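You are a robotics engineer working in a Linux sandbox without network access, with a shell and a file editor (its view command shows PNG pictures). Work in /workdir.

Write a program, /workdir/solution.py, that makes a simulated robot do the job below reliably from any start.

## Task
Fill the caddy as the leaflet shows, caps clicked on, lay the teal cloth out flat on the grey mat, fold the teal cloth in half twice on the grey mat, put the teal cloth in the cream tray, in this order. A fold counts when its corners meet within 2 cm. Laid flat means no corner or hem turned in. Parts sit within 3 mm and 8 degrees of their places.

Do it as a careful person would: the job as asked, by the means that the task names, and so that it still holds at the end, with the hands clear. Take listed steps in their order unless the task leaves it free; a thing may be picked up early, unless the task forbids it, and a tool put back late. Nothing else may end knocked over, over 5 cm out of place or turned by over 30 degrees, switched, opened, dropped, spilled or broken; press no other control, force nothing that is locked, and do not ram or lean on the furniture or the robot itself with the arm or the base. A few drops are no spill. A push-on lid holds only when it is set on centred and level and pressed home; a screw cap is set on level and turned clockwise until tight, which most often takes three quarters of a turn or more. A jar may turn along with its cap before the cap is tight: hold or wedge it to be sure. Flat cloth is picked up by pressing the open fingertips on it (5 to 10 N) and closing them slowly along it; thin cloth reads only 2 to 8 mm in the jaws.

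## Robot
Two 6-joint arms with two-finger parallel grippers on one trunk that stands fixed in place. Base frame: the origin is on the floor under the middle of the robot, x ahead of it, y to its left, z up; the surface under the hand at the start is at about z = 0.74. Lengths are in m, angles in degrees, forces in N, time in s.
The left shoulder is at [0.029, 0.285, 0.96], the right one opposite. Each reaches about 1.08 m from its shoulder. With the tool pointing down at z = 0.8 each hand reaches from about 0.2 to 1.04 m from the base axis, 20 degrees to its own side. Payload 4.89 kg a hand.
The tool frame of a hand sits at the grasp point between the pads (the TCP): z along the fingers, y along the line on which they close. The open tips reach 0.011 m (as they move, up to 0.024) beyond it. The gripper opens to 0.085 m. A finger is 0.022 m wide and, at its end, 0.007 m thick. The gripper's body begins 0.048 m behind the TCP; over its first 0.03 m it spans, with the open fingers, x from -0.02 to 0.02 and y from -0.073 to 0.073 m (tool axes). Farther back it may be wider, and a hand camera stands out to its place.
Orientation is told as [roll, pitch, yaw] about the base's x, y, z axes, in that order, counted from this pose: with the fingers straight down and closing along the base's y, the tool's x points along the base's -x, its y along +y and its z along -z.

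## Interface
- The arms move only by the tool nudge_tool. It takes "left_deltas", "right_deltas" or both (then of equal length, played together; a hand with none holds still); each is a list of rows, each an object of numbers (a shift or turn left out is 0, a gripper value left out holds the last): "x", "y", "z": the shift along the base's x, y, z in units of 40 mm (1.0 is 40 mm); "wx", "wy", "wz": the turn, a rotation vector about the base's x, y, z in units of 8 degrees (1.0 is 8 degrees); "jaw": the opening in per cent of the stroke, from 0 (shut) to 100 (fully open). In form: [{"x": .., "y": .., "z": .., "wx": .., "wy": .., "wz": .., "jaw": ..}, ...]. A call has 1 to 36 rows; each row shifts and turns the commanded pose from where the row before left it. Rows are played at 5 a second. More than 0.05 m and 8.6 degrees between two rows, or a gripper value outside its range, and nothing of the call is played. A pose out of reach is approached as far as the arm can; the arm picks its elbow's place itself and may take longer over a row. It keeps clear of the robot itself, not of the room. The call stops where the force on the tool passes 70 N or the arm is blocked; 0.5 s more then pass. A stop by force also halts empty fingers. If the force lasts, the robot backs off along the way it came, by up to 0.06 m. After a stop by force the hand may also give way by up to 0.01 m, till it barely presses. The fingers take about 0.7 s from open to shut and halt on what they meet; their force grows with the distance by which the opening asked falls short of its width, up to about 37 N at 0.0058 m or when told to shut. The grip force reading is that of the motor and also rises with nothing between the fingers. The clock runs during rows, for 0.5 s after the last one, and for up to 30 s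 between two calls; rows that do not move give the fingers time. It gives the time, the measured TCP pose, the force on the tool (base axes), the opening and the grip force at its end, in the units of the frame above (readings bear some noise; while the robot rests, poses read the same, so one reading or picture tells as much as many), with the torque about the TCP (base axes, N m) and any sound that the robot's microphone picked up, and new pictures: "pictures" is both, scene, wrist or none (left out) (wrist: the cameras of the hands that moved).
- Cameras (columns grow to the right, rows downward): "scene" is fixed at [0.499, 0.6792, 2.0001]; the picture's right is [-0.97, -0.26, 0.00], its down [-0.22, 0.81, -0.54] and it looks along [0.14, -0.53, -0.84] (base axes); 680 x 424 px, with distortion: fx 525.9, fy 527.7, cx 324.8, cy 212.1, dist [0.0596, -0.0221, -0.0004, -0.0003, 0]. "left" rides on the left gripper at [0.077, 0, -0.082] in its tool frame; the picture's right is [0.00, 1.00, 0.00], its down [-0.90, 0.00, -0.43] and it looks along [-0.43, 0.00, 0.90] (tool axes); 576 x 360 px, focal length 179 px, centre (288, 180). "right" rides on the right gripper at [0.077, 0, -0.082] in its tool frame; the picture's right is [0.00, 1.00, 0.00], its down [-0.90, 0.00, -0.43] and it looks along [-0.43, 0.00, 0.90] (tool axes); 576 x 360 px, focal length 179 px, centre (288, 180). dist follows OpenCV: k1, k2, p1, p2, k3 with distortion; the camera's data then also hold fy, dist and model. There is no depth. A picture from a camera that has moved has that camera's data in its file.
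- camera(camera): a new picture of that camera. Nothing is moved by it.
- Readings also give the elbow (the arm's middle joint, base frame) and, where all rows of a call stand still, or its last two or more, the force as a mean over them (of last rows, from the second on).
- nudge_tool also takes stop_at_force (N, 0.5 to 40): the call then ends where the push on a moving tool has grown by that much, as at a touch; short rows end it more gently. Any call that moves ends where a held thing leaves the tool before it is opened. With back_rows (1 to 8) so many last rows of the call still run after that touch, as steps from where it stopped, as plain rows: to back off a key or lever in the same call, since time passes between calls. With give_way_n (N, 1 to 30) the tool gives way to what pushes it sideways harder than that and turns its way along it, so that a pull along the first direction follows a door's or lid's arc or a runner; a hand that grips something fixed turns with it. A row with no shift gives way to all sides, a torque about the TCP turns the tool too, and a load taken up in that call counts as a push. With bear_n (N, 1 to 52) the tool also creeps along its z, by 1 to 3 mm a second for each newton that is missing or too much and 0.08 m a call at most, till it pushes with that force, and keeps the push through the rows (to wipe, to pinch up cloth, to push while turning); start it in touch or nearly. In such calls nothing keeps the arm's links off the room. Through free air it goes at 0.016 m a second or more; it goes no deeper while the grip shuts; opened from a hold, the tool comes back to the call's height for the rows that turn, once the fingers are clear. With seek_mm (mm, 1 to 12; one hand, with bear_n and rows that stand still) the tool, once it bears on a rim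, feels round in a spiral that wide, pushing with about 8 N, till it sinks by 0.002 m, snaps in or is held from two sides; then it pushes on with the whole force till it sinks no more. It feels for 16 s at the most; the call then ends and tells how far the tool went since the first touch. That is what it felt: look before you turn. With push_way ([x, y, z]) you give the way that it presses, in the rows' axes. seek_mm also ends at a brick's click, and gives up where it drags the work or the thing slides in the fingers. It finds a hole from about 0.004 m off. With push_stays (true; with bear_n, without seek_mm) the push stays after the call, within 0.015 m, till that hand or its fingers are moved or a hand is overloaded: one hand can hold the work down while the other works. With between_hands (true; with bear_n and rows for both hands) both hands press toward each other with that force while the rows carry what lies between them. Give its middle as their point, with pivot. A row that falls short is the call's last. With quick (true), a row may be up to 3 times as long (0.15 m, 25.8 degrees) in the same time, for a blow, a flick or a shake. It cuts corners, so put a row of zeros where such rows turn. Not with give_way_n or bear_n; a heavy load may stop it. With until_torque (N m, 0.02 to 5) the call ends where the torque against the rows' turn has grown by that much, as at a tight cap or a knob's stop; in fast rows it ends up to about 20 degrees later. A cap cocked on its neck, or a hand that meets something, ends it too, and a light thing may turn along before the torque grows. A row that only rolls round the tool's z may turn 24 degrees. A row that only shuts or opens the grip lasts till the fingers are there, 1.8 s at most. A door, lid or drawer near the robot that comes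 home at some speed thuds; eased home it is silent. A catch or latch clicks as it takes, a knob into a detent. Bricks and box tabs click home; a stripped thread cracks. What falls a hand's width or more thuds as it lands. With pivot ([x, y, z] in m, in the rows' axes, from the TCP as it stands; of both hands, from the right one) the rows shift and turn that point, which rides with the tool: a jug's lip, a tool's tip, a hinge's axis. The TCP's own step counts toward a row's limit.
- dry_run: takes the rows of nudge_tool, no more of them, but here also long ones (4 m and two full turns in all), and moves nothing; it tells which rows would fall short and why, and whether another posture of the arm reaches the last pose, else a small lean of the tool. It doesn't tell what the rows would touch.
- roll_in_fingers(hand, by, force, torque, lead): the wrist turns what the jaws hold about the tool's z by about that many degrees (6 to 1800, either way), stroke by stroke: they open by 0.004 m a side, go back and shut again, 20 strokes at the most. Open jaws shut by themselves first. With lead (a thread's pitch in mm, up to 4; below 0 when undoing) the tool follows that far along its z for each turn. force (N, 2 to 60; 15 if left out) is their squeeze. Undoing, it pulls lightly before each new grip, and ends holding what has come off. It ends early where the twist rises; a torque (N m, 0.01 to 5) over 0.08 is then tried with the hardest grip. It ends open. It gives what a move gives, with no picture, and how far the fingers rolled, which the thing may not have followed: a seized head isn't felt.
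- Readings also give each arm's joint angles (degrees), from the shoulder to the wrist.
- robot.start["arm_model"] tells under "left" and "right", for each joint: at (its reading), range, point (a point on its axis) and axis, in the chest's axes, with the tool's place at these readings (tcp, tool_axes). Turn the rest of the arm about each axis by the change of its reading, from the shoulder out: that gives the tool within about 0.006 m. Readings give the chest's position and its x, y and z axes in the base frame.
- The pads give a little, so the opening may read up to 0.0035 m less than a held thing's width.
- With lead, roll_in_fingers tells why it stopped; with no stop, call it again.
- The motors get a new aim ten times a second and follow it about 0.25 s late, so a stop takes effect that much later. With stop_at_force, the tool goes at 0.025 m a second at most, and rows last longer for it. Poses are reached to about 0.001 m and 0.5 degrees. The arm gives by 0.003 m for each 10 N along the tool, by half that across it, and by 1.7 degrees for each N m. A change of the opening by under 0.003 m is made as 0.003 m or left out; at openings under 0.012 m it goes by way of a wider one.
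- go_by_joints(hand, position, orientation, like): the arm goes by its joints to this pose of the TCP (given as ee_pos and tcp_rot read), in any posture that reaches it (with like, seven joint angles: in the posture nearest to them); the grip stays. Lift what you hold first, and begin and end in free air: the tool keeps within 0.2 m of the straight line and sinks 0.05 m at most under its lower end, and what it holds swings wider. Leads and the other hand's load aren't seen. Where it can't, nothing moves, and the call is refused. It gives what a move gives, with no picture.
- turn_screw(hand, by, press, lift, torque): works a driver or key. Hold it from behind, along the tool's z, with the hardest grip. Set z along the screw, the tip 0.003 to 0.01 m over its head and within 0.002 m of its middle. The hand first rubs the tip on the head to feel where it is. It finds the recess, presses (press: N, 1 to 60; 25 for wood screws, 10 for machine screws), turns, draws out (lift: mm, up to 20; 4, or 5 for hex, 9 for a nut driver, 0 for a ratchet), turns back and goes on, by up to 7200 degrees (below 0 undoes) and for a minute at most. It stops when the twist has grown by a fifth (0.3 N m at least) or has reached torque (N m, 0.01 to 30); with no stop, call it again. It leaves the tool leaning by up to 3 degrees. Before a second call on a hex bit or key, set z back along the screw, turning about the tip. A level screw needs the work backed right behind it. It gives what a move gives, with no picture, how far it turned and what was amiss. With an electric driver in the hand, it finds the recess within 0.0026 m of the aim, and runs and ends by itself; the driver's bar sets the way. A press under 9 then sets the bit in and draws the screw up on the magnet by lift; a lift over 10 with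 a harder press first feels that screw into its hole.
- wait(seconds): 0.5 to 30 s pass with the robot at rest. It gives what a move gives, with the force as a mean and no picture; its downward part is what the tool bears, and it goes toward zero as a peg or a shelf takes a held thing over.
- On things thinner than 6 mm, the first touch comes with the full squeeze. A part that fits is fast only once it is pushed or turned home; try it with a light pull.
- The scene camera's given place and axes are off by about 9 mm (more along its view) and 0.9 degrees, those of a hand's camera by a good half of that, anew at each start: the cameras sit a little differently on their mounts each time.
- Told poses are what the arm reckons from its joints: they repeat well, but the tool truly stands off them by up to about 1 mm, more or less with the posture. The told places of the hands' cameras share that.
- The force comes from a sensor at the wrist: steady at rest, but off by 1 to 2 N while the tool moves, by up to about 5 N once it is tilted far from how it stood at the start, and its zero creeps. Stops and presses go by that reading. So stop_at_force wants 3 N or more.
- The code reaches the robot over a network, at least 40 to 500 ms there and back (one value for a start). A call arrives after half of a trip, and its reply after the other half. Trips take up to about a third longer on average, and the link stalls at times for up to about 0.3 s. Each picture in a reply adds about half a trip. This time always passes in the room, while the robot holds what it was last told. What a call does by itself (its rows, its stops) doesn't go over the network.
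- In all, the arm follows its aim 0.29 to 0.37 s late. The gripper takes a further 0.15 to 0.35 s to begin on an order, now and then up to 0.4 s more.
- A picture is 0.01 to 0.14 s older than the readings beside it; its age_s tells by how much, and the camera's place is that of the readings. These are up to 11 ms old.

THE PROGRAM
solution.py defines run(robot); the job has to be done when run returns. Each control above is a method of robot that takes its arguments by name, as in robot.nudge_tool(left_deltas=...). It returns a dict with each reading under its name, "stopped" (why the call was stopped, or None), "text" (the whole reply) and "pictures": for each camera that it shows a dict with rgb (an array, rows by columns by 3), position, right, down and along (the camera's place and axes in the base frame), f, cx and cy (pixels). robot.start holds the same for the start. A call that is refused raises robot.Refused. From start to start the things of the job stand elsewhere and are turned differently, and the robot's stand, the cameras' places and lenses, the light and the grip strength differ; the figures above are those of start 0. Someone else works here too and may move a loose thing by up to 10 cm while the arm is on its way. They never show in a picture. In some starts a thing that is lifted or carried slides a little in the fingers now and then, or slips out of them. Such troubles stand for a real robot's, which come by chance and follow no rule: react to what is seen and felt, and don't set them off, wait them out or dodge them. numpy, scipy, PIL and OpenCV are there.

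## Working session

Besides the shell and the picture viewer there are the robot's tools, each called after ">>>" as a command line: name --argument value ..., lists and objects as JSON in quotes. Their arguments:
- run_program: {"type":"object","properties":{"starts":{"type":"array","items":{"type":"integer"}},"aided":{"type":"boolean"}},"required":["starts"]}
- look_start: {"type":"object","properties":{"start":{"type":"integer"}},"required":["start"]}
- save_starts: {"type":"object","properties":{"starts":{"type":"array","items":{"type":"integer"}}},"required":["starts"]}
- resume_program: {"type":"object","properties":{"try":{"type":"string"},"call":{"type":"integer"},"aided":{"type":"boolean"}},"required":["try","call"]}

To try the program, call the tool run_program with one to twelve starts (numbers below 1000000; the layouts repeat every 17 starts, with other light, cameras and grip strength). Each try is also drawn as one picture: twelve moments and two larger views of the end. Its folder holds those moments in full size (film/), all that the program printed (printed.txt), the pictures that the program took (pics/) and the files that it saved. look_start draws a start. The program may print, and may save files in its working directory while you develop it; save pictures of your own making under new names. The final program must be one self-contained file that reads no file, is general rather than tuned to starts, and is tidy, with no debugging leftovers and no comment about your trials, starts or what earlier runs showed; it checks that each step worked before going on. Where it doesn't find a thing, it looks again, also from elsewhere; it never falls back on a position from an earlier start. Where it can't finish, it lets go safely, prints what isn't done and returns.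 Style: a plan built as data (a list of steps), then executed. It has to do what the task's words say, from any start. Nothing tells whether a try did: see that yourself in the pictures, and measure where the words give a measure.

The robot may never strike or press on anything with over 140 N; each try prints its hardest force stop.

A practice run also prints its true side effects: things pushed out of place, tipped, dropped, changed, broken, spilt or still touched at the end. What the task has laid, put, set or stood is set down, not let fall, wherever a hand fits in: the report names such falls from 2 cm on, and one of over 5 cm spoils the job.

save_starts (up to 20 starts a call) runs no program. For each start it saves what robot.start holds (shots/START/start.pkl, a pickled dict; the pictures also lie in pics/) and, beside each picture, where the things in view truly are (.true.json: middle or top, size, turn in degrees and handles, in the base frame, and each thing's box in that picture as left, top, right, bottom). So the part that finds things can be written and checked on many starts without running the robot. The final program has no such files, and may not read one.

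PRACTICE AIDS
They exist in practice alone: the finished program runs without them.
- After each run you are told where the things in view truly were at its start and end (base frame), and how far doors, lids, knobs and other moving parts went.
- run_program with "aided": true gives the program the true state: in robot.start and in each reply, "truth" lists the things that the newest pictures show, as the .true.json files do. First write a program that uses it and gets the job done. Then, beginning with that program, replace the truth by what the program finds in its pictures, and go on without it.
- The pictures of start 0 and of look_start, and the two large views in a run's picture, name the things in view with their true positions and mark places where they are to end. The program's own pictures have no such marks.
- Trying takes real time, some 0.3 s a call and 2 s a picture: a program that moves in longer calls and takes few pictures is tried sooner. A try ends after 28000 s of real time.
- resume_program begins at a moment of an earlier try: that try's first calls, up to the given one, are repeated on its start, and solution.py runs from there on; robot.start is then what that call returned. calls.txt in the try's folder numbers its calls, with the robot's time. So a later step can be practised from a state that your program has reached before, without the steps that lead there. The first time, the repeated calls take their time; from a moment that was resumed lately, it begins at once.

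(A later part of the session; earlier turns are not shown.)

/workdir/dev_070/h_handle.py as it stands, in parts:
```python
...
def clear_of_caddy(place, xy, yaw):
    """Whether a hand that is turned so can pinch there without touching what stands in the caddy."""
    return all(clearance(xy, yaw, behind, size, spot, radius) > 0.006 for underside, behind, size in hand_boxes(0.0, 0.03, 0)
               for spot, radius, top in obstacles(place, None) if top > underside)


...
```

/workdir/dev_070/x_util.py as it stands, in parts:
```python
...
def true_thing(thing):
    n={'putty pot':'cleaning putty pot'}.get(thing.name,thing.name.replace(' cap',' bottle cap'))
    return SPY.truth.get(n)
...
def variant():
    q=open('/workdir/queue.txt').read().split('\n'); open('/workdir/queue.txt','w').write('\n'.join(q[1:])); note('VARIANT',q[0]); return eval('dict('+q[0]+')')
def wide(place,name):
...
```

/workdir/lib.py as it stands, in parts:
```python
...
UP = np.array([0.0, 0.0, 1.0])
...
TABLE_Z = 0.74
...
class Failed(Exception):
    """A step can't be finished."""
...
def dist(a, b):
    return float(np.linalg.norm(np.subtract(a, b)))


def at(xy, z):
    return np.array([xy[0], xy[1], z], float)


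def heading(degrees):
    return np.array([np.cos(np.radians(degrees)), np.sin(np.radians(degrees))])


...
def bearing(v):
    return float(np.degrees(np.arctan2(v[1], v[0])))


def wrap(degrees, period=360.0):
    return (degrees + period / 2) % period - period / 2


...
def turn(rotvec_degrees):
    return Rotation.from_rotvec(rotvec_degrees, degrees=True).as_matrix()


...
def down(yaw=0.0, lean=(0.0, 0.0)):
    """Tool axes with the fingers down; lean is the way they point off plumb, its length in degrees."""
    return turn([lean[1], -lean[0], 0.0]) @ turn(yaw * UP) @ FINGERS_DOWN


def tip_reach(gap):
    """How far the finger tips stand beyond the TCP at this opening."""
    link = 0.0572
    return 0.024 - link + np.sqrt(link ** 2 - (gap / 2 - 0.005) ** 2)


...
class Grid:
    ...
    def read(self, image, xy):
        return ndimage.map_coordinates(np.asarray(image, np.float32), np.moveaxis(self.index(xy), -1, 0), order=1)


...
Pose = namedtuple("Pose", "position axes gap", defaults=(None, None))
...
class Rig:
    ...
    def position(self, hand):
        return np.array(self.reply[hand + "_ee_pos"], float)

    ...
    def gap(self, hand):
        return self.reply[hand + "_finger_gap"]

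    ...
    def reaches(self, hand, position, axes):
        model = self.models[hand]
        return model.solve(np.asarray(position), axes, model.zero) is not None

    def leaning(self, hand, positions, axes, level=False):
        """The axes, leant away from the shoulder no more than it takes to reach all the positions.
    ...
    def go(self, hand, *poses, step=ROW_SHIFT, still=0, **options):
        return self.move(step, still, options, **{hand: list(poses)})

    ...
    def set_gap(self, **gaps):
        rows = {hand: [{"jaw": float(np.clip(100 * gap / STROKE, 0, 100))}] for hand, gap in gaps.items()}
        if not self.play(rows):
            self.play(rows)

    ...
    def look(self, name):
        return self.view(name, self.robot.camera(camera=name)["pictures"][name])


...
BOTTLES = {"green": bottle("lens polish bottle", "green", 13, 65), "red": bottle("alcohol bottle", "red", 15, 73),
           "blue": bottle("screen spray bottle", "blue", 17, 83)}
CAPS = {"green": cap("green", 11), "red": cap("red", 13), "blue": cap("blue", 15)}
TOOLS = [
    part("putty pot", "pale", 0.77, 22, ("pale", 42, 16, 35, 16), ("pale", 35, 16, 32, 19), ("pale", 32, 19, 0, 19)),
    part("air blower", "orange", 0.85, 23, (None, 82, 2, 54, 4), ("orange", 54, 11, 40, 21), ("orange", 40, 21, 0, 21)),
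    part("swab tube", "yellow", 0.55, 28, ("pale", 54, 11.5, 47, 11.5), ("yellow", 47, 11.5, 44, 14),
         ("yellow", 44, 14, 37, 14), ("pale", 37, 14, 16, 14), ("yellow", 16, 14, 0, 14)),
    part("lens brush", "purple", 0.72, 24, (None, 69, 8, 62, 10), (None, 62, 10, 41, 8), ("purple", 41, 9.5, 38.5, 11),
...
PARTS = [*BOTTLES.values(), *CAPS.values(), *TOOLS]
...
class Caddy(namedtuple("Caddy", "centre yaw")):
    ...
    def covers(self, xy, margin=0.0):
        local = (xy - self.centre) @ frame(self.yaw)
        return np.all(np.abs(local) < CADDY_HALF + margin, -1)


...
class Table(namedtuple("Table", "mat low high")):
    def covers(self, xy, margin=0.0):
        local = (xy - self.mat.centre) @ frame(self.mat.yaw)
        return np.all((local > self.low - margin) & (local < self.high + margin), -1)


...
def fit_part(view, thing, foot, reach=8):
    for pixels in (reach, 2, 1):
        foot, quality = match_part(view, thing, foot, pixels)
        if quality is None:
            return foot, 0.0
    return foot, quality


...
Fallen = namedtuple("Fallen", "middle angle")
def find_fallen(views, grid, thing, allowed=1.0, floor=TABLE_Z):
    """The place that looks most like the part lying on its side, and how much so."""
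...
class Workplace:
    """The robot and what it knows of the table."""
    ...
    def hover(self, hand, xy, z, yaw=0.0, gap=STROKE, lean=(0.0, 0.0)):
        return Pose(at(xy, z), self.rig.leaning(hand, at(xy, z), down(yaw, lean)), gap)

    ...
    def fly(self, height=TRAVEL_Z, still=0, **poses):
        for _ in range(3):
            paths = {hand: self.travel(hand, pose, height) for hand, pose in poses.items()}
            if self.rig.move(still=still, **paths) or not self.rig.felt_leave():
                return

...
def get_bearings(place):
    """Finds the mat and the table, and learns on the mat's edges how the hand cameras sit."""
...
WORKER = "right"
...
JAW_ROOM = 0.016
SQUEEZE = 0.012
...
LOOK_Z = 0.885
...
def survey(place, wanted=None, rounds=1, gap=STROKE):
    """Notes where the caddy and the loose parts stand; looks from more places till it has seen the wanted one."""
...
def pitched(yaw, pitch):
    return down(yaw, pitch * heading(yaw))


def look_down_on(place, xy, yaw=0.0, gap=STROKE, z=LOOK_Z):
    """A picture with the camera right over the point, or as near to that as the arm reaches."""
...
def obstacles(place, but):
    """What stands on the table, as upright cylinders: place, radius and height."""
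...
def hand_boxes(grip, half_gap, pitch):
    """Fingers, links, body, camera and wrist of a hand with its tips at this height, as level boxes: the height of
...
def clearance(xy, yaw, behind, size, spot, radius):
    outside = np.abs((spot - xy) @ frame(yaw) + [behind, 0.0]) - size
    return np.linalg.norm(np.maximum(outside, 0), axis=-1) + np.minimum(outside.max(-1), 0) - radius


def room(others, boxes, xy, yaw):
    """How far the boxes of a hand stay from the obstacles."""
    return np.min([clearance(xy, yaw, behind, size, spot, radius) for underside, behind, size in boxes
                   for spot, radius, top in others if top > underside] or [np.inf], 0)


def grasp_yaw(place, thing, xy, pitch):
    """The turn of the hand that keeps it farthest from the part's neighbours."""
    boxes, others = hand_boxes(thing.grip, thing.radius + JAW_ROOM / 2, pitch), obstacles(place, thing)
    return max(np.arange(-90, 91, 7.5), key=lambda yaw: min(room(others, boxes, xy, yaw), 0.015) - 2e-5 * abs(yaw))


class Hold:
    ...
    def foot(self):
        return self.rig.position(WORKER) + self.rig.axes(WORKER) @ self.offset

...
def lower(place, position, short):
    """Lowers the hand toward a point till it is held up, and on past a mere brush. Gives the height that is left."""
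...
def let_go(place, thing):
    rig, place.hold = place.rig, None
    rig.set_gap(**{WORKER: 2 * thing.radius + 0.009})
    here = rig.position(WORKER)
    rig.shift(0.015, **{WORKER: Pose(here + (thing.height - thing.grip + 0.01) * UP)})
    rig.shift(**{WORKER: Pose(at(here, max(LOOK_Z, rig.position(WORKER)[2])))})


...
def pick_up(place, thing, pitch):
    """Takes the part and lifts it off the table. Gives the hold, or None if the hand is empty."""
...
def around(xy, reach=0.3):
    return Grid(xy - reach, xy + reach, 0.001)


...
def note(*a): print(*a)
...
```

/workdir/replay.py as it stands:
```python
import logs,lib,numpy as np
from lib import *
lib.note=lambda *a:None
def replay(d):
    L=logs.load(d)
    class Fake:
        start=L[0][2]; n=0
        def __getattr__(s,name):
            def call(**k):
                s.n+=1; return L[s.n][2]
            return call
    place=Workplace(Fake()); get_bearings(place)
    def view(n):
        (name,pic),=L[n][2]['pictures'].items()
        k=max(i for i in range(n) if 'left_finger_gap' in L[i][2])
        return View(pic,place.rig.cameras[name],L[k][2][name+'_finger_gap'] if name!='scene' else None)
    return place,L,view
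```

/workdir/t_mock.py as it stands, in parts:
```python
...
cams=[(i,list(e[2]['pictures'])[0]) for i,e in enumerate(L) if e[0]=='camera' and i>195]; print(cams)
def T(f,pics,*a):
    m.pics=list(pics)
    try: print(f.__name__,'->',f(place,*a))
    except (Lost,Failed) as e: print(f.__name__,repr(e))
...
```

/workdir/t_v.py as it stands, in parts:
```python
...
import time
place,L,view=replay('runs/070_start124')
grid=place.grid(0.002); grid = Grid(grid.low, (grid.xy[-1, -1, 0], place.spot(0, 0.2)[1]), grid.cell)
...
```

```bash
cd /workdir; python3 - <<'E'
def sub(f,a,b):
    s=open(f).read(); assert s.count(a)==1,(f,a,s.count(a)); open(f,'w').write(s.replace(a,b))
sub('dev/h_handle.py','''    return all(clearance(xy, yaw, behind, size, spot, radius) > 0.006 for underside, behind, size in hand_boxes(0.0, 0.03, 0)
               for spot, radius, top in obstacles(place, None) if top > underside)''','''    return room(obstacles(place, None), hand_boxes(0.0, 0.03, 0), xy, yaw) > 0.006''')
open('dev/f_fallen.py','w').write('''# ---------------------------------------------------------------- standing a fallen part up

SLANT = 35
INSIDE_TIPS = 0.006


def free_spot(place, thing, near, attitudes):
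    """A point of the bare table and a yaw, at which the hand has room to slant both ways and reaches these attitudes,
    which are given for a yaw of zero."""
    rig, others = place.rig, obstacles(place, thing)
    spots = np.array([place.spot(x, y) for x in np.arange(-0.2, 0.1, 0.02) for y in np.arange(-0.6, -0.23, 0.02)])
    spots = spots[place.table.covers(spots, -0.06)]
    boxes = [(0.0, 0.0, (0.06, 0.04))] + [box for pitch in (SLANT, SLANT - 90) for box in hand_boxes(0.008, 0.03, pitch)]
    found = []
    for yaw in (-120, -105, -90, -75, -60, 60, 75, 90, 105):
        scores = np.minimum(room(others, boxes, spots, yaw), 0.025) - 0.02 * np.linalg.norm(spots - near, axis=1)
        found += [(score, xy, yaw) for score, xy in zip(scores, spots)
                  if abs(wrap(yaw - bearing(xy - rig.models[WORKER].points[0, :2]) - 90, 180)) < 16]
    for score, xy, yaw in sorted(found, key=lambda f: -f[0]):
        if all(rig.reaches(WORKER, at(xy, z), turn(yaw * UP) @ axes) for axes in attitudes for z in (TABLE_Z, LOOK_Z)):
            note('spot', round(score, 3), xy, yaw)  #DEV
            return xy, yaw
    raise Failed(f"there is no room to stand the {thing.name} up")


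def tip_up(place, thing, fallen):
    """Takes a fallen part with the hand slanting from over its top, and sets it down turned up by a quarter turn.
    One that can't be taken so is laid down where and as it can."""
    rig, xy, along = place.rig, fallen.middle[:2], max(0.014, 0.42 * thing.height)
    if fallen.angle is None:
        yaw, point, slanted = grasp_yaw(place, thing, xy, SLANT), fallen.middle + 0.002 * UP, True
    else:
        yaw, point = wrap(fallen.angle + 180), fallen.middle + at((along - thing.height / 2) * heading(fallen.angle), 0)
        slanted = abs(yaw) < 125 and room(obstacles(place, thing), hand_boxes(0.008, thing.radius + JAW_ROOM / 2, SLANT), point[:2], yaw) > 0.002
    slanted = slanted and rig.reaches(WORKER, at(point, LOOK_Z), pitched(yaw, SLANT))
    axes = pitched(yaw, SLANT) if slanted else rig.leaning(WORKER, [point, at(point, LOOK_Z)], down(wrap(yaw, 180)), True)
    after = pitched(0.0, SLANT - 90) if slanted else turn(-yaw * UP) @ axes
    spot, last = free_spot(place, thing, xy, (after, pitched(0.0, SLANT)))
    after, rests = turn(last * UP) @ after, fallen.angle is None or not slanted

    grasp = at(point, max(point[2], TABLE_Z + 0.013)) - (tip_reach(2 * thing.radius) - INSIDE_TIPS) * axes[:, 2]
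    place.fly(LOOK_Z, 1, **{WORKER: Pose(grasp + (thing.radius + 0.012) * UP, axes, 2 * thing.radius + JAW_ROOM)})
    short = lower(place, grasp, 0.002)
    offset = axes.T @ (point - rig.position(WORKER))
    rig.set_gap(**{WORKER: 2 * thing.radius - SQUEEZE})
    note('tip_up', thing.name, slanted, round(yaw), round(1000 * short, 1), rig.gap(WORKER))  #DEV
    rig.go(WORKER, Pose(at(grasp, LOOK_Z - 0.02)), step=0.015, still=1)
    if not grips(rig, thing):
        return let_go(place, thing)
    goal = at(spot, TABLE_Z + (thing.radius if rests else along)) - after @ offset
    way = [Pose(at(grasp, LOOK_Z - 0.02), down(yaw)), Pose(at(goal, LOOK_Z - 0.02), down(last))] * bool(slanted)
    rig.go(WORKER, *way, Pose(at(goal, LOOK_Z - 0.02), after), Pose(goal + 0.015 * UP), step=0.02, still=1)
    if grips(rig, thing):
        short = lower(place, goal - 0.012 * UP, 0.02)
        note('set', round(1000 * short - 12, 1), rig.reply['stopped'])  #DEV
        if rests:
            place.lying[thing] = Fallen(at(spot, TABLE_Z + thing.radius), last + 180)
        else:
            place.standing[thing] = spot
    let_go(place, thing)
    rig.go(WORKER, place.hover(WORKER, spot, LOOK_Z + 0.02, rig.yaw(WORKER), None))


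def grips(rig, thing):
    return 0.0015 - SQUEEZE < rig.gap(WORKER) - 2 * thing.radius < 0.003


''')
open('dev/x_top.py','w').write('''
def true_state(place,thing):
    t=true_thing(thing); return t['tilt'], np.array(t['centre'])
def topple(place,thing,rng):
    rig=place.rig
    hold=pick_up(place,thing,0 if rig.reaches(WORKER,at(place.standing[thing],.9),down()) else 20)
    if hold is None: return
    xy=hold.foot()[:2]; yaw=rig.yaw(WORKER)
    if rng.random()<.5 or thing in CAPS.values():
        g=place.caddy.centre+[-.11,rng.uniform(-.1,.1)]
        if min(dist(g,p) for p in place.standing.values())>.06 and rig.reaches(WORKER,at(g,.87),down()): xy=g
    lean=rng.uniform(32,50)*heading(rng.uniform(-120,120)); ax=down(yaw,lean)
    z=.74+thing.grip+(rng.uniform(.05,.08) if thing in CAPS.values() else .03)
    if not rig.reaches(WORKER,at(xy,.87),ax): ax=down(yaw,[40,0])
    rig.go(WORKER,Pose(at(rig.position(WORKER),.87)),Pose(at(xy,.87),ax),Pose(at(xy,max(z,.815))))
    rig.set_gap(right=.06); place.hold=None
    rig.go(WORKER,Pose(at(xy,.9)))
def run(robot):
    place=Workplace(robot); rig=place.rig
    v=variant()
    get_bearings(place); survey(place)
    rng=np.random.default_rng(v['seed']); things=[PARTS[k] for k in v['parts']]
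    for t in things:
        if t in place.standing: topple(place,t,rng)
    rig.look('scene'); note('STATE',[(t.name,true_state(place,t)) for t in things])
    survey(place)
    for t in things:
        if true_state(place,t)[0]>20:
            place.standing.pop(t,None); place.lying[t]=Fallen(true_state(place,t)[1],0.0)
    for t in things:
        memory=None
        for k in range(5):
            if rig.reply['time']>260: break
            tilt,c=true_state(place,t)
            if c[2]<.7: break
            view=look_down_on(place,c[:2]); tilt,c=true_state(place,t)
            fallen,q=find_fallen([view],around(c[:2],.08),t)
            note('LOOK',t.name,tilt,c,true_thing(t)['yaw'],'fallen',fallen.middle,fallen.angle,round(q,2),'standing',round(fit_part(view,t,at(c,TABLE_Z),14)[1],2))
            if t in CAPS.values():
                look_down_on(place,c[:2]-[.07,0]); note('SIDE',t.name,tilt,c)
            place.lying.pop(t,None); place.standing.pop(t,None)
            if tilt<20: place.standing[t]=c[:2]; break
            if tilt>160: fallen=Fallen(c,None)
            elif memory is not None and t in CAPS.values(): fallen=fallen._replace(angle=memory.angle+wrap(fallen.angle-memory.angle,180))
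            tip_up(place,t,fallen); memory=place.lying.get(t)
            rig.look('scene')
    note('FINAL',[(t.name,true_state(place,t)) for t in things])
''')
q=[[3,2],[4,7],[5,9],[3,8],[4,6],[5,0],[1,3],[7,5],[9,4],[8,2],[6,7],[0,9]]
open('queue.txt','w').write('\n'.join(f'seed={i},parts={p}' for i,p in enumerate(q)))
E
./mk.sh dev/x_util.py dev/x_top.py && python3 undef.py; python3 - <<'E'
from replay import *
import time
place,L,view=replay('runs/070_start124')
place.caddy=Caddy(place.spot(.083,-.34),0)
place.standing={CAPS['green']:np.array([.824,-.262]),CAPS['red']:np.array([.646,-.467]),CAPS['blue']:np.array([.652,-.393]),TOOLS[0]:np.array([.655,-.282]),TOOLS[1]:np.array([.78,-.56]),TOOLS[2]:np.array([.868,-.52]),TOOLS[3]:np.array([.755,-.39])}
lib.note=print
t=time.time(); print(free_spot(place,BOTTLES['blue'],np.array([.79,-.33]),(pitched(0,-55),pitched(0,35))),time.time()-t)
E
cat > t_m2.py <<'E'
place.standing={CAPS['green']:place.spot(-.01,-.23)}
S.true_thing=lambda t:None
for th,f in ((BOTTLES['blue'],Fallen(at(place.spot(-.05,-.3),.757),195.)),(BOTTLES['blue'],Fallen(at(place.spot(-.05,-.3),.757),15.)),(CAPS['red'],Fallen(at(place.spot(-.05,-.3),.75),None))):
    S.grips=lambda *a:True
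    T(tip_up,[cams[0][0]],th,f); print(place.standing.keys().__len__(),place.lying)
E
python3 t_mock.py t_m2.py | tail -20 | cut -c1-250
```

```text
undefined {'opener'}
spot 0.017 [ 0.67466849 -0.57449455] -90
(array([ 0.67466849, -0.57449455]), -90) 0.05282402038574219
Square(centre=array([0.48379871, 0.0158786 ]), yaw=np.float64(0.08970996216105602)) (array([-0.23068277, -0.61023216]), array([0.45560616, 0.58010302])) [array([ 0.00167919, -0.00161178, -0.00168798, -0.42674964,  0.2511873 ,
        0.37909995]), array([-0.00131037,  0.00267217,  0.00591082,  0.18323726, -0.24799314,
        0.12601397])]
[(197, 'left'), (198, 'right'), (202, 'left'), (203, 'right'), (209, 'left'), (210, 'right'), (213, 'left'), (215, 'left'), (218, 'left'), (220, 'left'), (222, 'left'), (223, 'right'), (231, 'left'), (232, 'right'), (234, 'scene'), (236, 'scene'), (2
spot 0.024 [ 0.40426853 -0.2842463 ] -75
tip_up screen spray bottle True 15 0.0 0.022
set -12.0 None
tip_up -> None
2 {}
spot 0.024 [ 0.40426853 -0.2842463 ] -75
tip_up screen spray bottle False -165 -0.0 0.022
set -12.0 None
tip_up -> None
2 {Part(name='screen spray bottle', socket='blue', match=0.68, radius=0.017, height=0.083, grip=0.045, bands=(('pale', 83, 7, 70, 7), ('blue', 70, 14, 67.5, 17), ('blue', 67.5, 17, 36, 17), ('pale', 36, 17, 15, 17), ('blue', 15, 17, 0, 17))): Fallen(
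spot 0.022 [ 0.32445652 -0.40437141] -75
tip_up red cap True -90 0.0 0.013999999999999999
set -12.0 None
tip_up -> None
2 {Part(name='screen spray bottle', socket='blue', match=0.68, radius=0.017, height=0.083, grip=0.045, bands=(('pale', 83, 7, 70, 7), ('blue', 70, 14, 67.5, 17), ('blue', 67.5, 17, 36, 17), ('pale', 36, 17, 15, 17), ('blue', 15, 17, 0, 17))): Fallen(
```

>>> run_program --starts '[17,18,19,20,21,23,24,26,28,29,32,33]' --aided true

```text
start 17: the program ran to its end; ended at 277 s after 180 calls; force stops 0; side effects: none; picture: runs/071_start17/film.png
truly, at the start (base frame, m): screen spray bottle middle [0.654, -0.381, 0.782], turned 124.0 degrees; alcohol bottle middle [0.73, -0.501, 0.777], turned -164.0 degrees; lens polish bottle middle [0.801, -0.609, 0.773], turned 133.0 degrees; swab tube middle [0.616, -0.477, 0.767], turned 176.0 degrees; air blower middle [0.594, -0.42, 0.781], turned 178.0 degrees; lens brush middle [0.623, -0.571, 0.775], turned 166.0 degrees; cleaning putty pot middle [0.713, -0.299, 0.761], turned -2.0 degrees; blue bottle cap middle [0.676, -0.571, 0.75], turned -111.0 degrees; red bottle cap middle [0.653, -0.274, 0.75], turned -124.0 degrees; green bottle cap middle [0.721, -0.375, 0.75], turned 146.0 degrees; teal cloth middle [0.644, 0.278, 0.756], its own corners [[0.587, 0.367, 0.769], [0.637, 0.315, 0.741], [0.737, 0.243, 0.741], [0.649, 0.371, 0.741]], 27% lying open; grey mat top [0.783, -0.035, 0.742], turned -90.0 degrees; cream tray top [0.931, 0.306, 0.744], turned -95.0 degrees; cream tray middle [0.931, 0.306, 0.751], turned -95.0 degrees; cleaning caddy middle [0.866, -0.375, 0.75], turned -90.0 degrees
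truly, at the end (base frame, m): screen spray bottle middle [0.685, -0.419, 0.757], turned -180.0 degrees; alcohol bottle middle [0.73, -0.501, 0.777], turned -164.0 degrees; lens polish bottle middle [0.801, -0.609, 0.773], turned 133.0 degrees; swab tube middle [0.616, -0.477, 0.767], turned 176.0 degrees; air blower middle [0.594, -0.42, 0.781], turned 178.0 degrees; lens brush middle [0.623, -0.571, 0.775], turned 166.0 degrees; cleaning putty pot middle [0.713, -0.299, 0.761], turned -2.0 degrees; blue bottle cap middle [0.676, -0.571, 0.75], turned -111.0 degrees; red bottle cap middle [0.653, -0.274, 0.75], turned -124.0 degrees; green bottle cap middle [0.882, -0.533, 0.75], turned -150.0 degrees; teal cloth middle [0.644, 0.278, 0.756], its own corners [[0.587, 0.367, 0.769], [0.637, 0.315, 0.741], [0.737, 0.243, 0.741], [0.649, 0.371, 0.741]], 27% lying open; grey mat top [0.783, -0.035, 0.742], turned -90.0 degrees; cream tray top [0.931, 0.306, 0.744], turned -95.0 degrees; cleaning caddy middle [0.866, -0.375, 0.75], turned -90.0 degrees; cream tray middle [0.931, 0.306, 0.751], turned -95.0 degrees
real 505

start 18: the program ran to its end; ended at 114 s after 71 calls; force stops 0; side effects: sc alcohol cap on the floor; picture: runs/071_start18/film.png
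truly, at the start (base frame, m): screen spray bottle middle [0.72, -0.309, 0.782], turned -141.0 degrees; alcohol bottle middle [0.753, -0.386, 0.777], turned 63.0 degrees; lens polish bottle middle [0.852, -0.616, 0.773], turned -88.0 degrees; swab tube middle [0.757, -0.55, 0.767], turned -73.0 degrees; air blower middle [0.771, -0.476, 0.781], turned 169.0 degrees; lens brush middle [0.827, -0.537, 0.775], turned 104.0 degrees; cleaning putty pot middle [0.821, -0.338, 0.761], turned -85.0 degrees; blue bottle cap middle [0.785, -0.614, 0.75], turned -25.0 degrees; red bottle cap middle [0.691, -0.569, 0.75], turned -149.0 degrees; green bottle cap middle [0.668, -0.312, 0.75], turned 175.0 degrees; teal cloth middle [0.767, 0.227, 0.765], its own corners [[0.713, 0.31, 0.766], [0.773, 0.249, 0.741], [0.869, 0.161, 0.745], [0.732, 0.288, 0.782]], 20% lying open; grey mat top [0.883, -0.085, 0.742], turned -90.0 degrees; cream tray top [1.049, 0.277, 0.744], turned -101.0 degrees
truly, at the end (base frame, m): screen spray bottle middle [0.72, -0.309, 0.782], turned -141.0 degrees; alcohol bottle middle [0.753, -0.386, 0.777], turned 63.0 degrees; lens polish bottle middle [0.852, -0.616, 0.773], turned -88.0 degrees; swab tube middle [0.757, -0.55, 0.767], turned -73.0 degrees; air blower middle [0.863, -0.466, 0.781], turned -120.0 degrees; lens brush middle [0.827, -0.537, 0.775], turned 104.0 degrees; cleaning putty pot middle [0.821, -0.338, 0.761], turned -85.0 degrees; blue bottle cap middle [0.785, -0.614, 0.75], turned -25.0 degrees; green bottle cap middle [0.668, -0.312, 0.75], turned 175.0 degrees; teal cloth middle [0.767, 0.227, 0.765], its own corners [[0.713, 0.31, 0.766], [0.773, 0.249, 0.741], [0.869, 0.161, 0.745], [0.732, 0.288, 0.782]], 20%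 lying open; grey mat top [0.883, -0.085, 0.742], turned -90.0 degrees; cream tray top [1.049, 0.277, 0.744], turned -101.0 degrees; cleaning caddy middle [0.966, -0.425, 0.75], turned -90.0 degrees; cream tray middle [1.049, 0.277, 0.751], turned -101.0 degrees; leaflet middle [1.209, -0.146, 0.873], turned -88.0 degrees
real 197

start 19: the program ran to its end; ended at 103 s after 62 calls; force stops 0; side effects: none; picture: runs/071_start19/film.png
truly, at the start (base frame, m): screen spray bottle middle [0.646, -0.407, 0.782], turned -18.0 degrees; alcohol bottle middle [0.717, -0.392, 0.777], turned 152.0 degrees; lens polish bottle middle [0.716, -0.291, 0.773], turned -61.0 degrees; swab tube middle [0.741, -0.191, 0.767], turned 85.0 degrees; air blower middle [0.65, -0.312, 0.781], turned 30.0 degrees; lens brush middle [0.824, -0.183, 0.775], turned -124.0 degrees; cleaning putty pot middle [0.663, -0.192, 0.761], turned 73.0 degrees; blue bottle cap middle [0.902, -0.496, 0.75], turned -165.0 degrees; red bottle cap middle [0.752, -0.46, 0.75], turned 34.0 degrees; green bottle cap middle [0.803, -0.252, 0.75], turned -170.0 degrees; teal cloth middle [0.736, 0.402, 0.758], its own corners [[0.654, 0.459, 0.766], [0.722, 0.438, 0.741], [0.812, 0.331, 0.742], [0.713, 0.489, 0.744]], 23% lying open; grey mat top [0.833, 0.065, 0.742], turned -90.0 degrees; cream tray top [0.995, 0.4, 0.744], turned -98.0 degrees; cleaning caddy middle [0.916, -0.275, 0.75], turned -90.0 degrees
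truly, at the end (base frame, m): screen spray bottle middle [0.646, -0.407, 0.782], turned -18.0 degrees; alcohol bottle middle [0.717, -0.392, 0.777], turned 152.0 degrees; lens polish bottle middle [0.708, -0.318, 0.773], turned -30.0 degrees; swab tube middle [0.741, -0.191, 0.767], turned 85.0 degrees; air blower middle [0.65, -0.312, 0.781], turned 30.0 degrees; lens brush middle [0.824, -0.183, 0.775], turned -124.0 degrees; cleaning putty pot middle [0.663, -0.192, 0.761], turned 73.0 degrees; blue bottle cap middle [0.933, -0.498, 0.75], turned -145.0 degrees; red bottle cap middle [0.752, -0.46, 0.75], turned 34.0 degrees; green bottle cap middle [0.803, -0.252, 0.75], turned -170.0 degrees; teal cloth middle [0.736, 0.402, 0.758], its own corners [[0.654, 0.459, 0.766], [0.722, 0.438, 0.741], [0.812, 0.331, 0.742], [0.713, 0.489, 0.744]], 23% lying open; grey mat top [0.833, 0.065, 0.742], turned -90.0 degrees; cream tray top [0.995, 0.4, 0.744], turned -98.0 degrees; cleaning caddy middle [0.916, -0.275, 0.75], turned -90.0 degrees; cream tray middle [0.995, 0.4, 0.751], turned -98.0 degrees; leaflet middle [1.16, -0.184, 0.873], turned -91.0 degrees
real 168

start 20: the program ran to its end; ended at 148 s after 98 calls; force stops 0; side effects: none; picture: runs/071_start20/film.png
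truly, at the start (base frame, m): screen spray bottle middle [0.772, -0.375, 0.782], turned 143.0 degrees; alcohol bottle middle [0.735, -0.279, 0.777], turned 78.0 degrees; lens polish bottle middle [0.691, -0.362, 0.773], turned 37.0 degrees; swab tube middle [0.892, -0.569, 0.767], turned -48.0 degrees; air blower middle [0.727, -0.447, 0.781], turned -86.0 degrees; lens brush middle [0.683, -0.307, 0.775], turned -26.0 degrees; cleaning putty pot middle [0.629, -0.23, 0.761], turned 98.0 degrees; blue bottle cap middle [0.744, -0.525, 0.75], turned -5.0 degrees; red bottle cap middle [0.817, -0.449, 0.75], turned 125.0 degrees; green bottle cap middle [0.637, -0.335, 0.75], turned -133.0 degrees; teal cloth middle [0.73, 0.28, 0.765], its own corners [[0.668, 0.359, 0.746], [0.735, 0.299, 0.741], [0.822, 0.249, 0.742], [0.703, 0.342, 0.765]], 18% lying open; grey mat top [0.833, -0.035, 0.742], turned -90.0 degrees; cream tray top [1.031, 0.293, 0.744], turned -89.0 degrees; cleaning caddy middle [0.916, -0.375, 0.75], turned -90.0 degrees
truly, at the end (base frame, m): screen spray bottle middle [0.772, -0.375, 0.782], turned 143.0 degrees; alcohol bottle middle [0.735, -0.279, 0.777], turned 78.0 degrees; lens polish bottle middle [0.691, -0.362, 0.773], turned 37.0 degrees; swab tube middle [0.871, -0.574, 0.767], turned -120.0 degrees; air blower middle [0.727, -0.447, 0.781], turned -86.0 degrees; lens brush middle [0.683, -0.307, 0.775], turned -26.0 degrees; cleaning putty pot middle [0.629, -0.23, 0.761], turned 98.0 degrees; blue bottle cap middle [0.744, -0.525, 0.75], turned -5.0 degrees; red bottle cap middle [0.817, -0.449, 0.75], turned 125.0 degrees; green bottle cap middle [0.664, -0.321, 0.75], turned -124.0 degrees; teal cloth middle [0.73, 0.28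, 0.765], its own corners [[0.668, 0.359, 0.746], [0.735, 0.299, 0.741], [0.822, 0.249, 0.742], [0.703, 0.342, 0.765]], 18% lying open; grey mat top [0.833, -0.035, 0.742], turned -90.0 degrees; cream tray top [1.031, 0.293, 0.744], turned -89.0 degrees; cleaning caddy middle [0.916, -0.375, 0.75], turned -90.0 degrees; cream tray middle [1.031, 0.293, 0.751], turned -89.0 degrees
real 257

start 21: the program ran to its end; ended at 263 s after 169 calls; force stops 0; side effects: none; picture: runs/071_start21/film.png
truly, at the start (base frame, m): screen spray bottle middle [0.605, -0.544, 0.782], turned -16.0 degrees; alcohol bottle middle [0.644, -0.381, 0.777], turned 86.0 degrees; lens polish bottle middle [0.634, -0.453, 0.773], turned 63.0 degrees; swab tube middle [0.633, -0.329, 0.767], turned 48.0 degrees; air blower middle [0.554, -0.341, 0.781], turned 177.0 degrees; lens brush middle [0.701, -0.356, 0.775], turned -13.0 degrees; cleaning putty pot middle [0.706, -0.259, 0.761], turned 42.0 degrees; blue bottle cap middle [0.798, -0.48, 0.75], turned -111.0 degrees; red bottle cap middle [0.539, -0.264, 0.75], turned -1.0 degrees; green bottle cap middle [0.638, -0.216, 0.75], turned 46.0 degrees; teal cloth middle [0.581, 0.279, 0.766], its own corners [[0.528, 0.359, 0.77], [0.591, 0.319, 0.741], [0.659, 0.253, 0.744], [0.553, 0.342, 0.765]], 18% lying open; grey mat top [0.733, 0.015, 0.742], turned -90.0 degrees; cream tray top [0.863, 0.361, 0.744], turned -89.0 degrees; cream tray middle [0.863, 0.361, 0.751], turned -89.0 degrees; cleaning caddy middle [0.816, -0.325, 0.75], turned -90.0 degrees
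truly, at the end (base frame, m): screen spray bottle middle [0.605, -0.544, 0.782], turned -16.0 degrees; alcohol bottle middle [0.642, -0.382, 0.777], turned 86.0 degrees; lens polish bottle middle [0.634, -0.453, 0.773], turned 63.0 degrees; swab tube middle [0.632, -0.328, 0.767], turned 48.0 degrees; air blower middle [0.554, -0.341, 0.781], turned 177.0 degrees; lens brush middle [0.732, -0.524, 0.775], turned 103.0 degrees; cleaning putty pot middle [0.705, -0.258, 0.761], turned 42.0 degrees; blue bottle cap middle [0.798, -0.48, 0.75], turned -111.0 degrees; red bottle cap middle [0.709, -0.38, 0.753], turned -179.0 degrees; green bottle cap middle [0.638, -0.216, 0.75], turned 46.0 degrees; teal cloth middle [0.581, 0.279, 0.766], its own corners [[0.528, 0.359, 0.77], [0.591, 0.319, 0.741], [0.659, 0.253, 0.744], [0.553, 0.342, 0.765]], 18% lying open; grey mat top [0.733, 0.015, 0.742], turned -90.0 degrees; cream tray top [0.863, 0.361, 0.744], turned -89.0 degrees; cleaning caddy middle [0.816, -0.325, 0.75], turned -90.0 degrees; cream tray middle [0.863, 0.361, 0.751], turned -89.0 degrees; leaflet middle [1.028, -0.243, 0.873], turned -98.0 degrees
real 429

start 23: the program ran to its end; ended at 110 s after 73 calls; force stops 0; side effects: none; picture: runs/071_start23/film.png
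truly, at the start (base frame, m): screen spray bottle middle [0.807, -0.356, 0.782], turned 97.0 degrees; alcohol bottle middle [0.812, -0.21, 0.777], turned -8.0 degrees; lens polish bottle middle [0.758, -0.285, 0.773], turned -44.0 degrees; swab tube middle [0.841, -0.509, 0.767], turned -12.0 degrees; air blower middle [0.659, -0.441, 0.781], turned 175.0 degrees; lens brush middle [0.788, -0.559, 0.775], turned -22.0 degrees; cleaning putty pot middle [0.667, -0.505, 0.761], turned 120.0 degrees; blue bottle cap middle [0.654, -0.317, 0.75], turned 66.0 degrees; red bottle cap middle [0.807, -0.459, 0.75], turned 38.0 degrees; green bottle cap middle [0.701, -0.299, 0.75], turned 94.0 degrees; teal cloth middle [0.691, 0.324, 0.757], its own corners [[0.619, 0.401, 0.771], [0.673, 0.343, 0.741], [0.772, 0.308, 0.741], [0.677, 0.413, 0.741]], 27% lying open; grey mat top [0.833, 0.015, 0.742], turned -90.0 degrees; cream tray top [0.978, 0.345, 0.744], turned -100.0 degrees; cleaning caddy middle [0.916, -0.325, 0.75], turned -90.0 degrees
truly, at the end (base frame, m): screen spray bottle middle [0.807, -0.356, 0.782], turned 97.0 degrees; alcohol bottle middle [0.812, -0.21, 0.777], turned -8.0 degrees; lens polish bottle middle [0.742, -0.323, 0.773], turned -28.0 degrees; swab tube middle [0.841, -0.509, 0.767], turned -12.0 degrees; air blower middle [0.659, -0.441, 0.781], turned 175.0 degrees; lens brush middle [0.754, -0.525, 0.775], turned -31.0 degrees; cleaning putty pot middle [0.667, -0.505, 0.761], turned 120.0 degrees; blue bottle cap middle [0.654, -0.317, 0.75], turned 66.0 degrees; red bottle cap middle [0.807, -0.459, 0.75], turned 38.0 degrees; green bottle cap middle [0.701, -0.299, 0.75], turned 94.0 degrees; teal cloth middle [0.691, 0.324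, 0.757], its own corners [[0.619, 0.401, 0.771], [0.673, 0.343, 0.741], [0.772, 0.308, 0.741], [0.677, 0.413, 0.741]], 27% lying open; grey mat top [0.833, 0.015, 0.742], turned -90.0 degrees; cream tray top [0.978, 0.345, 0.744], turned -100.0 degrees; cleaning caddy middle [0.916, -0.325, 0.75], turned -90.0 degrees; cream tray middle [0.978, 0.345, 0.751], turned -100.0 degrees
real 173

start 24: the program ran to its end; ended at 154 s after 93 calls; force stops 0; side effects: none; picture: runs/071_start24/film.png
truly, at the start (base frame, m): screen spray bottle middle [0.615, -0.355, 0.782], turned -11.0 degrees; alcohol bottle middle [0.666, -0.18, 0.777], turned 173.0 degrees; lens polish bottle middle [0.626, -0.241, 0.773], turned 179.0 degrees; swab tube middle [0.533, -0.264, 0.767], turned -130.0 degrees; air blower middle [0.706, -0.242, 0.781], turned 11.0 degrees; lens brush middle [0.672, -0.407, 0.775], turned -35.0 degrees; cleaning putty pot middle [0.598, -0.175, 0.761], turned -55.0 degrees; blue bottle cap middle [0.645, -0.292, 0.75], turned -116.0 degrees; red bottle cap middle [0.551, -0.386, 0.75], turned -134.0 degrees; green bottle cap middle [0.707, -0.36, 0.75], turned 160.0 degrees; teal cloth middle [0.618, 0.364, 0.759], its own corners [[0.577, 0.454, 0.775], [0.615, 0.402, 0.741], [0.693, 0.324, 0.741], [0.624, 0.435, 0.76]], 24% lying open; grey mat top [0.733, 0.065, 0.742], turned -90.0 degrees; cream tray top [0.875, 0.391, 0.744], turned -86.0 degrees; cleaning caddy middle [0.816, -0.275, 0.75], turned -90.0 degrees; cream tray middle [0.875, 0.391, 0.751], turned -86.0 degrees
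truly, at the end (base frame, m): screen spray bottle middle [0.616, -0.356, 0.782], turned -11.0 degrees; alcohol bottle middle [0.666, -0.18, 0.777], turned 173.0 degrees; lens polish bottle middle [0.626, -0.24, 0.773], turned 178.0 degrees; swab tube middle [0.533, -0.264, 0.767], turned -130.0 degrees; air blower middle [0.724, -0.198, 0.781], turned 17.0 degrees; lens brush middle [0.672, -0.407, 0.775], turned -35.0 degrees; cleaning putty pot middle [0.598, -0.175, 0.761], turned -55.0 degrees; blue bottle cap middle [0.772, -0.475, 0.75], turned -56.0 degrees; red bottle cap middle [0.551, -0.386, 0.75], turned -134.0 degrees; green bottle cap middle [0.707, -0.36, 0.75], turned 160.0 degrees; teal cloth middle [0.618, 0.364, 0.759], its own corners [[0.577, 0.454, 0.775], [0.615, 0.402, 0.741], [0.693, 0.324, 0.741], [0.624, 0.435, 0.76]], 24% lying open; grey mat top [0.733, 0.065, 0.742], turned -90.0 degrees; cream tray top [0.875, 0.391, 0.744], turned -86.0 degrees; cleaning caddy middle [0.816, -0.275, 0.75], turned -90.0 degrees; cream tray middle [0.875, 0.391, 0.751], turned -86.0 degrees
real 249

start 26: the program ran to its end; ended at 64 s after 55 calls; force stops 0; side effects: none; picture: runs/071_start26/film.png
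truly, at the start (base frame, m): screen spray bottle middle [0.751, -0.272, 0.782], turned -121.0 degrees; alcohol bottle middle [0.712, -0.367, 0.777], turned 155.0 degrees; lens polish bottle middle [0.605, -0.204, 0.773], turned 103.0 degrees; swab tube middle [0.634, -0.461, 0.767], turned 117.0 degrees; air blower middle [0.828, -0.5, 0.781], turned 37.0 degrees; lens brush middle [0.622, -0.34, 0.775], turned 50.0 degrees; cleaning putty pot middle [0.659, -0.265, 0.761], turned -142.0 degrees; blue bottle cap middle [0.733, -0.207, 0.75], turned 71.0 degrees; red bottle cap middle [0.677, -0.196, 0.75], turned -13.0 degrees; green bottle cap middle [0.776, -0.369, 0.75], turned -93.0 degrees; teal cloth middle [0.647, 0.339, 0.765], its own corners [[0.576, 0.415, 0.757], [0.645, 0.382, 0.741], [0.709, 0.347, 0.741], [0.615, 0.407, 0.779]], 17% lying open; grey mat top [0.783, 0.065, 0.742], turned -90.0 degrees; cream tray top [0.999, 0.407, 0.744], turned -116.0 degrees
truly, at the end (base frame, m): screen spray bottle middle [0.751, -0.272, 0.782], turned -121.0 degrees; alcohol bottle middle [0.712, -0.367, 0.777], turned 155.0 degrees; lens polish bottle middle [0.605, -0.204, 0.773], turned 103.0 degrees; swab tube middle [0.634, -0.461, 0.767], turned 117.0 degrees; air blower middle [0.828, -0.5, 0.781], turned 37.0 degrees; lens brush middle [0.622, -0.34, 0.775], turned 50.0 degrees; cleaning putty pot middle [0.59, -0.256, 0.761], turned -137.0 degrees; blue bottle cap middle [0.735, -0.206, 0.75], turned 70.0 degrees; red bottle cap middle [0.707, -0.256, 0.75], turned -178.0 degrees; green bottle cap middle [0.776, -0.369, 0.75], turned -93.0 degrees; teal cloth middle [0.647, 0.339, 0.765], its own corners [[0.576, 0.415, 0.757], [0.645, 0.382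, 0.741], [0.709, 0.347, 0.741], [0.615, 0.407, 0.779]], 17% lying open; grey mat top [0.783, 0.065, 0.742], turned -90.0 degrees; cream tray top [0.999, 0.407, 0.744], turned -116.0 degrees; cleaning caddy middle [0.866, -0.275, 0.75], turned -90.0 degrees; cream tray middle [0.999, 0.407, 0.751], turned -116.0 degrees; leaflet middle [1.086, -0.177, 0.873], turned -101.0 degrees
real 128

start 28: the program ran to its end; ended at 131 s after 86 calls; force stops 0; side effects: none; picture: runs/071_start28/film.png
truly, at the start (base frame, m): screen spray bottle middle [0.7, -0.586, 0.782], turned -35.0 degrees; alcohol bottle middle [0.651, -0.313, 0.777], turned 171.0 degrees; lens polish bottle middle [0.716, -0.273, 0.773], turned -83.0 degrees; swab tube middle [0.742, -0.363, 0.767], turned -75.0 degrees; air blower middle [0.689, -0.46, 0.781], turned -130.0 degrees; lens brush middle [0.581, -0.341, 0.775], turned -168.0 degrees; cleaning putty pot middle [0.6, -0.249, 0.761], turned -60.0 degrees; blue bottle cap middle [0.681, -0.382, 0.75], turned 131.0 degrees; red bottle cap middle [0.637, -0.562, 0.75], turned -72.0 degrees; green bottle cap middle [0.745, -0.528, 0.75], turned 98.0 degrees; teal cloth middle [0.676, 0.227, 0.757], its own corners [[0.62, 0.321, 0.756], [0.665, 0.268, 0.741], [0.751, 0.184, 0.741], [0.668, 0.302, 0.758]], 26% lying open; grey mat top [0.783, -0.035, 0.742], turned -90.0 degrees; cream tray top [0.943, 0.332, 0.744], turned -80.0 degrees; cleaning caddy middle [0.866, -0.375, 0.75], turned -90.0 degrees
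truly, at the end (base frame, m): screen spray bottle middle [0.7, -0.586, 0.782], turned -35.0 degrees; alcohol bottle middle [0.651, -0.313, 0.777], turned 171.0 degrees; lens polish bottle middle [0.716, -0.273, 0.773], turned -83.0 degrees; swab tube middle [0.743, -0.361, 0.767], turned -76.0 degrees; air blower middle [0.822, -0.574, 0.781], turned -150.0 degrees; lens brush middle [0.581, -0.341, 0.775], turned -168.0 degrees; cleaning putty pot middle [0.607, -0.242, 0.762], turned -52.0 degrees; blue bottle cap middle [0.681, -0.382, 0.75], turned 131.0 degrees; red bottle cap middle [0.637, -0.562, 0.75], turned -72.0 degrees; green bottle cap middle [0.745, -0.528, 0.75], turned 98.0 degrees; teal cloth middle [0.676, 0.227, 0.757], its own corners [[0.62, 0.321, 0.756], [0.665, 0.268, 0.741], [0.751, 0.184, 0.741], [0.668, 0.302, 0.758]], 26% lying open; grey mat top [0.783, -0.035, 0.742], turned -90.0 degrees; cream tray top [0.943, 0.332, 0.744], turned -80.0 degrees; cleaning caddy middle [0.866, -0.375, 0.75], turned -90.0 degrees; cream tray middle [0.943, 0.332, 0.751], turned -80.0 degrees; leaflet middle [1.117, -0.259, 0.873], turned -87.0 degrees
real 225

start 29: the program ran to its end; ended at 125 s after 73 calls; force stops 0; side effects: none; picture: runs/071_start29/film.png
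truly, at the start (base frame, m): screen spray bottle middle [0.728, -0.409, 0.782], turned 172.0 degrees; alcohol bottle middle [0.74, -0.166, 0.777], turned -139.0 degrees; lens polish bottle middle [0.574, -0.242, 0.773], turned -117.0 degrees; swab tube middle [0.606, -0.501, 0.767], turned -85.0 degrees; air blower middle [0.876, -0.453, 0.781], turned -71.0 degrees; lens brush middle [0.579, -0.025, 0.775], turned 119.0 degrees; cleaning putty pot middle [0.631, -0.217, 0.761], turned 17.0 degrees; blue bottle cap middle [0.642, -0.291, 0.75], turned -170.0 degrees; red bottle cap middle [0.665, -0.375, 0.75], turned 179.0 degrees; green bottle cap middle [0.711, -0.305, 0.75], turned 47.0 degrees; teal cloth middle [0.636, 0.337, 0.758], its own corners [[0.553, 0.402, 0.742], [0.619, 0.356, 0.741], [0.725, 0.314, 0.741], [0.572, 0.397, 0.756]], 21% lying open; grey mat top [0.783, 0.065, 0.742], turned -90.0 degrees; cream tray top [0.974, 0.402, 0.744], turned -107.0 degrees; cleaning caddy middle [0.866, -0.275, 0.75], turned -90.0 degrees; cream tray middle [0.974, 0.402, 0.751], turned -107.0 degrees
truly, at the end (base frame, m): screen spray bottle middle [0.724, -0.366, 0.782], turned 167.0 degrees; alcohol bottle middle [0.74, -0.166, 0.777], turned -139.0 degrees; lens polish bottle middle [0.574, -0.242, 0.773], turned -117.0 degrees; swab tube middle [0.622, -0.473, 0.767], turned -166.0 degrees; air blower middle [0.876, -0.453, 0.781], turned -71.0 degrees; lens brush middle [0.579, -0.025, 0.775], turned 119.0 degrees; cleaning putty pot middle [0.631, -0.217, 0.761], turned 17.0 degrees; blue bottle cap middle [0.642, -0.291, 0.75], turned -170.0 degrees; red bottle cap middle [0.665, -0.375, 0.75], turned 179.0 degrees; green bottle cap middle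 [0.711, -0.305, 0.75], turned 47.0 degrees; teal cloth middle [0.636, 0.337, 0.758], its own corners [[0.553, 0.402, 0.742], [0.619, 0.356, 0.741], [0.725, 0.314, 0.741], [0.572, 0.397, 0.756]], 21% lying open; grey mat top [0.783, 0.065, 0.742], turned -90.0 degrees; cream tray top [0.974, 0.402, 0.744], turned -107.0 degrees; cleaning caddy middle [0.866, -0.275, 0.75], turned -90.0 degrees; leaflet middle [1.077, -0.188, 0.873], turned -101.0 degrees; cream tray middle [0.974, 0.402, 0.751], turned -107.0 degrees
real 186

start 32: the program ran to its end; ended at 283 s after 166 calls; force stops 0; side effects: none; picture: runs/071_start32/film.png
truly, at the start (base frame, m): screen spray bottle middle [0.516, -0.259, 0.782], turned 153.0 degrees; alcohol bottle middle [0.475, -0.084, 0.777], turned 68.0 degrees; lens polish bottle middle [0.594, -0.261, 0.773], turned -44.0 degrees; swab tube middle [0.649, -0.192, 0.767], turned 93.0 degrees; air blower middle [0.717, -0.451, 0.781], turned -179.0 degrees; lens brush middle [0.558, -0.411, 0.775], turned -10.0 degrees; cleaning putty pot middle [0.575, -0.472, 0.761], turned 35.0 degrees; blue bottle cap middle [0.665, -0.3, 0.75], turned 0.0 degrees; red bottle cap middle [0.572, -0.205, 0.75], turned -3.0 degrees; green bottle cap middle [0.584, -0.162, 0.75], turned -105.0 degrees; teal cloth middle [0.571, 0.354, 0.757], its own corners [[0.522, 0.441, 0.771], [0.562, 0.385, 0.741], [0.692, 0.29, 0.747], [0.561, 0.446, 0.745]], 28% lying open; grey mat top [0.683, 0.065, 0.742], turned -90.0 degrees; cream tray top [0.846, 0.427, 0.744], turned -86.0 degrees; cleaning caddy middle [0.766, -0.275, 0.75], turned -90.0 degrees
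truly, at the end (base frame, m): screen spray bottle middle [0.516, -0.259, 0.782], turned 153.0 degrees; alcohol bottle middle [0.662, -0.379, 0.754], turned 180.0 degrees; lens polish bottle middle [0.594, -0.261, 0.773], turned -44.0 degrees; swab tube middle [0.649, -0.192, 0.767], turned 93.0 degrees; air blower middle [0.717, -0.451, 0.781], turned -179.0 degrees; lens brush middle [0.558, -0.411, 0.775], turned -10.0 degrees; cleaning putty pot middle [0.575, -0.472, 0.761], turned 35.0 degrees; blue bottle cap middle [0.673, -0.268, 0.75], turned -5.0 degrees; red bottle cap middle [0.572, -0.205, 0.75], turned -3.0 degrees; green bottle cap middle [0.518, -0.16, 0.751], turned 105.0 degrees; teal cloth middle [0.571, 0.354, 0.757], its own corners [[0.522, 0.441, 0.771], [0.562, 0.385, 0.741], [0.692, 0.29, 0.747], [0.561, 0.446, 0.745]], 28% lying open; grey mat top [0.683, 0.065, 0.742], turned -90.0 degrees; cream tray top [0.846, 0.427, 0.744], turned -86.0 degrees; cleaning caddy middle [0.766, -0.275, 0.75], turned -90.0 degrees; cream tray middle [0.846, 0.427, 0.751], turned -86.0 degrees
real 423

start 33: the program ran to its end; ended at 227 s after 159 calls; force stops 0; side effects: none; picture: runs/071_start33/film.png
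truly, at the start (base frame, m): screen spray bottle middle [0.4, -0.202, 0.782], turned 111.0 degrees; alcohol bottle middle [0.39, -0.541, 0.777], turned 146.0 degrees; lens polish bottle middle [0.33, -0.411, 0.773], turned -72.0 degrees; swab tube middle [0.537, -0.507, 0.767], turned 158.0 degrees; air blower middle [0.447, -0.273, 0.781], turned 55.0 degrees; lens brush middle [0.607, -0.514, 0.775], turned -146.0 degrees; cleaning putty pot middle [0.455, -0.347, 0.761], turned -37.0 degrees; blue bottle cap middle [0.315, -0.317, 0.75], turned 83.0 degrees; red bottle cap middle [0.287, -0.209, 0.75], turned -22.0 degrees; green bottle cap middle [0.336, -0.254, 0.75], turned -61.0 degrees; teal cloth middle [0.345, 0.334, 0.761], its own corners [[0.3, 0.419, 0.748], [0.362, 0.371, 0.741], [0.435, 0.283, 0.745], [0.291, 0.373, 0.749]], 20% lying open; grey mat top [0.483, 0.015, 0.742], turned -90.0 degrees; cream tray top [0.646, 0.337, 0.744], turned -107.0 degrees; cleaning caddy middle [0.566, -0.325, 0.75], turned -90.0 degrees; cream tray middle [0.646, 0.337, 0.751], turned -107.0 degrees; leaflet middle [0.808, -0.093, 0.873], turned -87.0 degrees
truly, at the end (base frame, m): screen spray bottle middle [0.4, -0.202, 0.782], turned 111.0 degrees; alcohol bottle middle [0.39, -0.541, 0.777], turned 146.0 degrees; swab tube middle [0.537, -0.507, 0.767], turned 158.0 degrees; air blower middle [0.447, -0.273, 0.781], turned 55.0 degrees; lens brush middle [0.465, -0.463, 0.775], turned 76.0 degrees; cleaning putty pot middle [0.455, -0.347, 0.761], turned -37.0 degrees; red bottle cap middle [0.287, -0.209, 0.75], turned -22.0 degrees; teal cloth middle [0.345, 0.334, 0.761], its own corners [[0.3, 0.419, 0.748], [0.362, 0.371, 0.741], [0.435, 0.283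, 0.745], [0.291, 0.373, 0.749]], 20% lying open; grey mat top [0.483, 0.015, 0.742], turned -90.0 degrees; cream tray top [0.646, 0.337, 0.744], turned -107.0 degrees; cleaning caddy middle [0.566, -0.325, 0.75], turned -90.0 degrees; cream tray middle [0.646, 0.337, 0.751], turned -107.0 degrees
real 377
```

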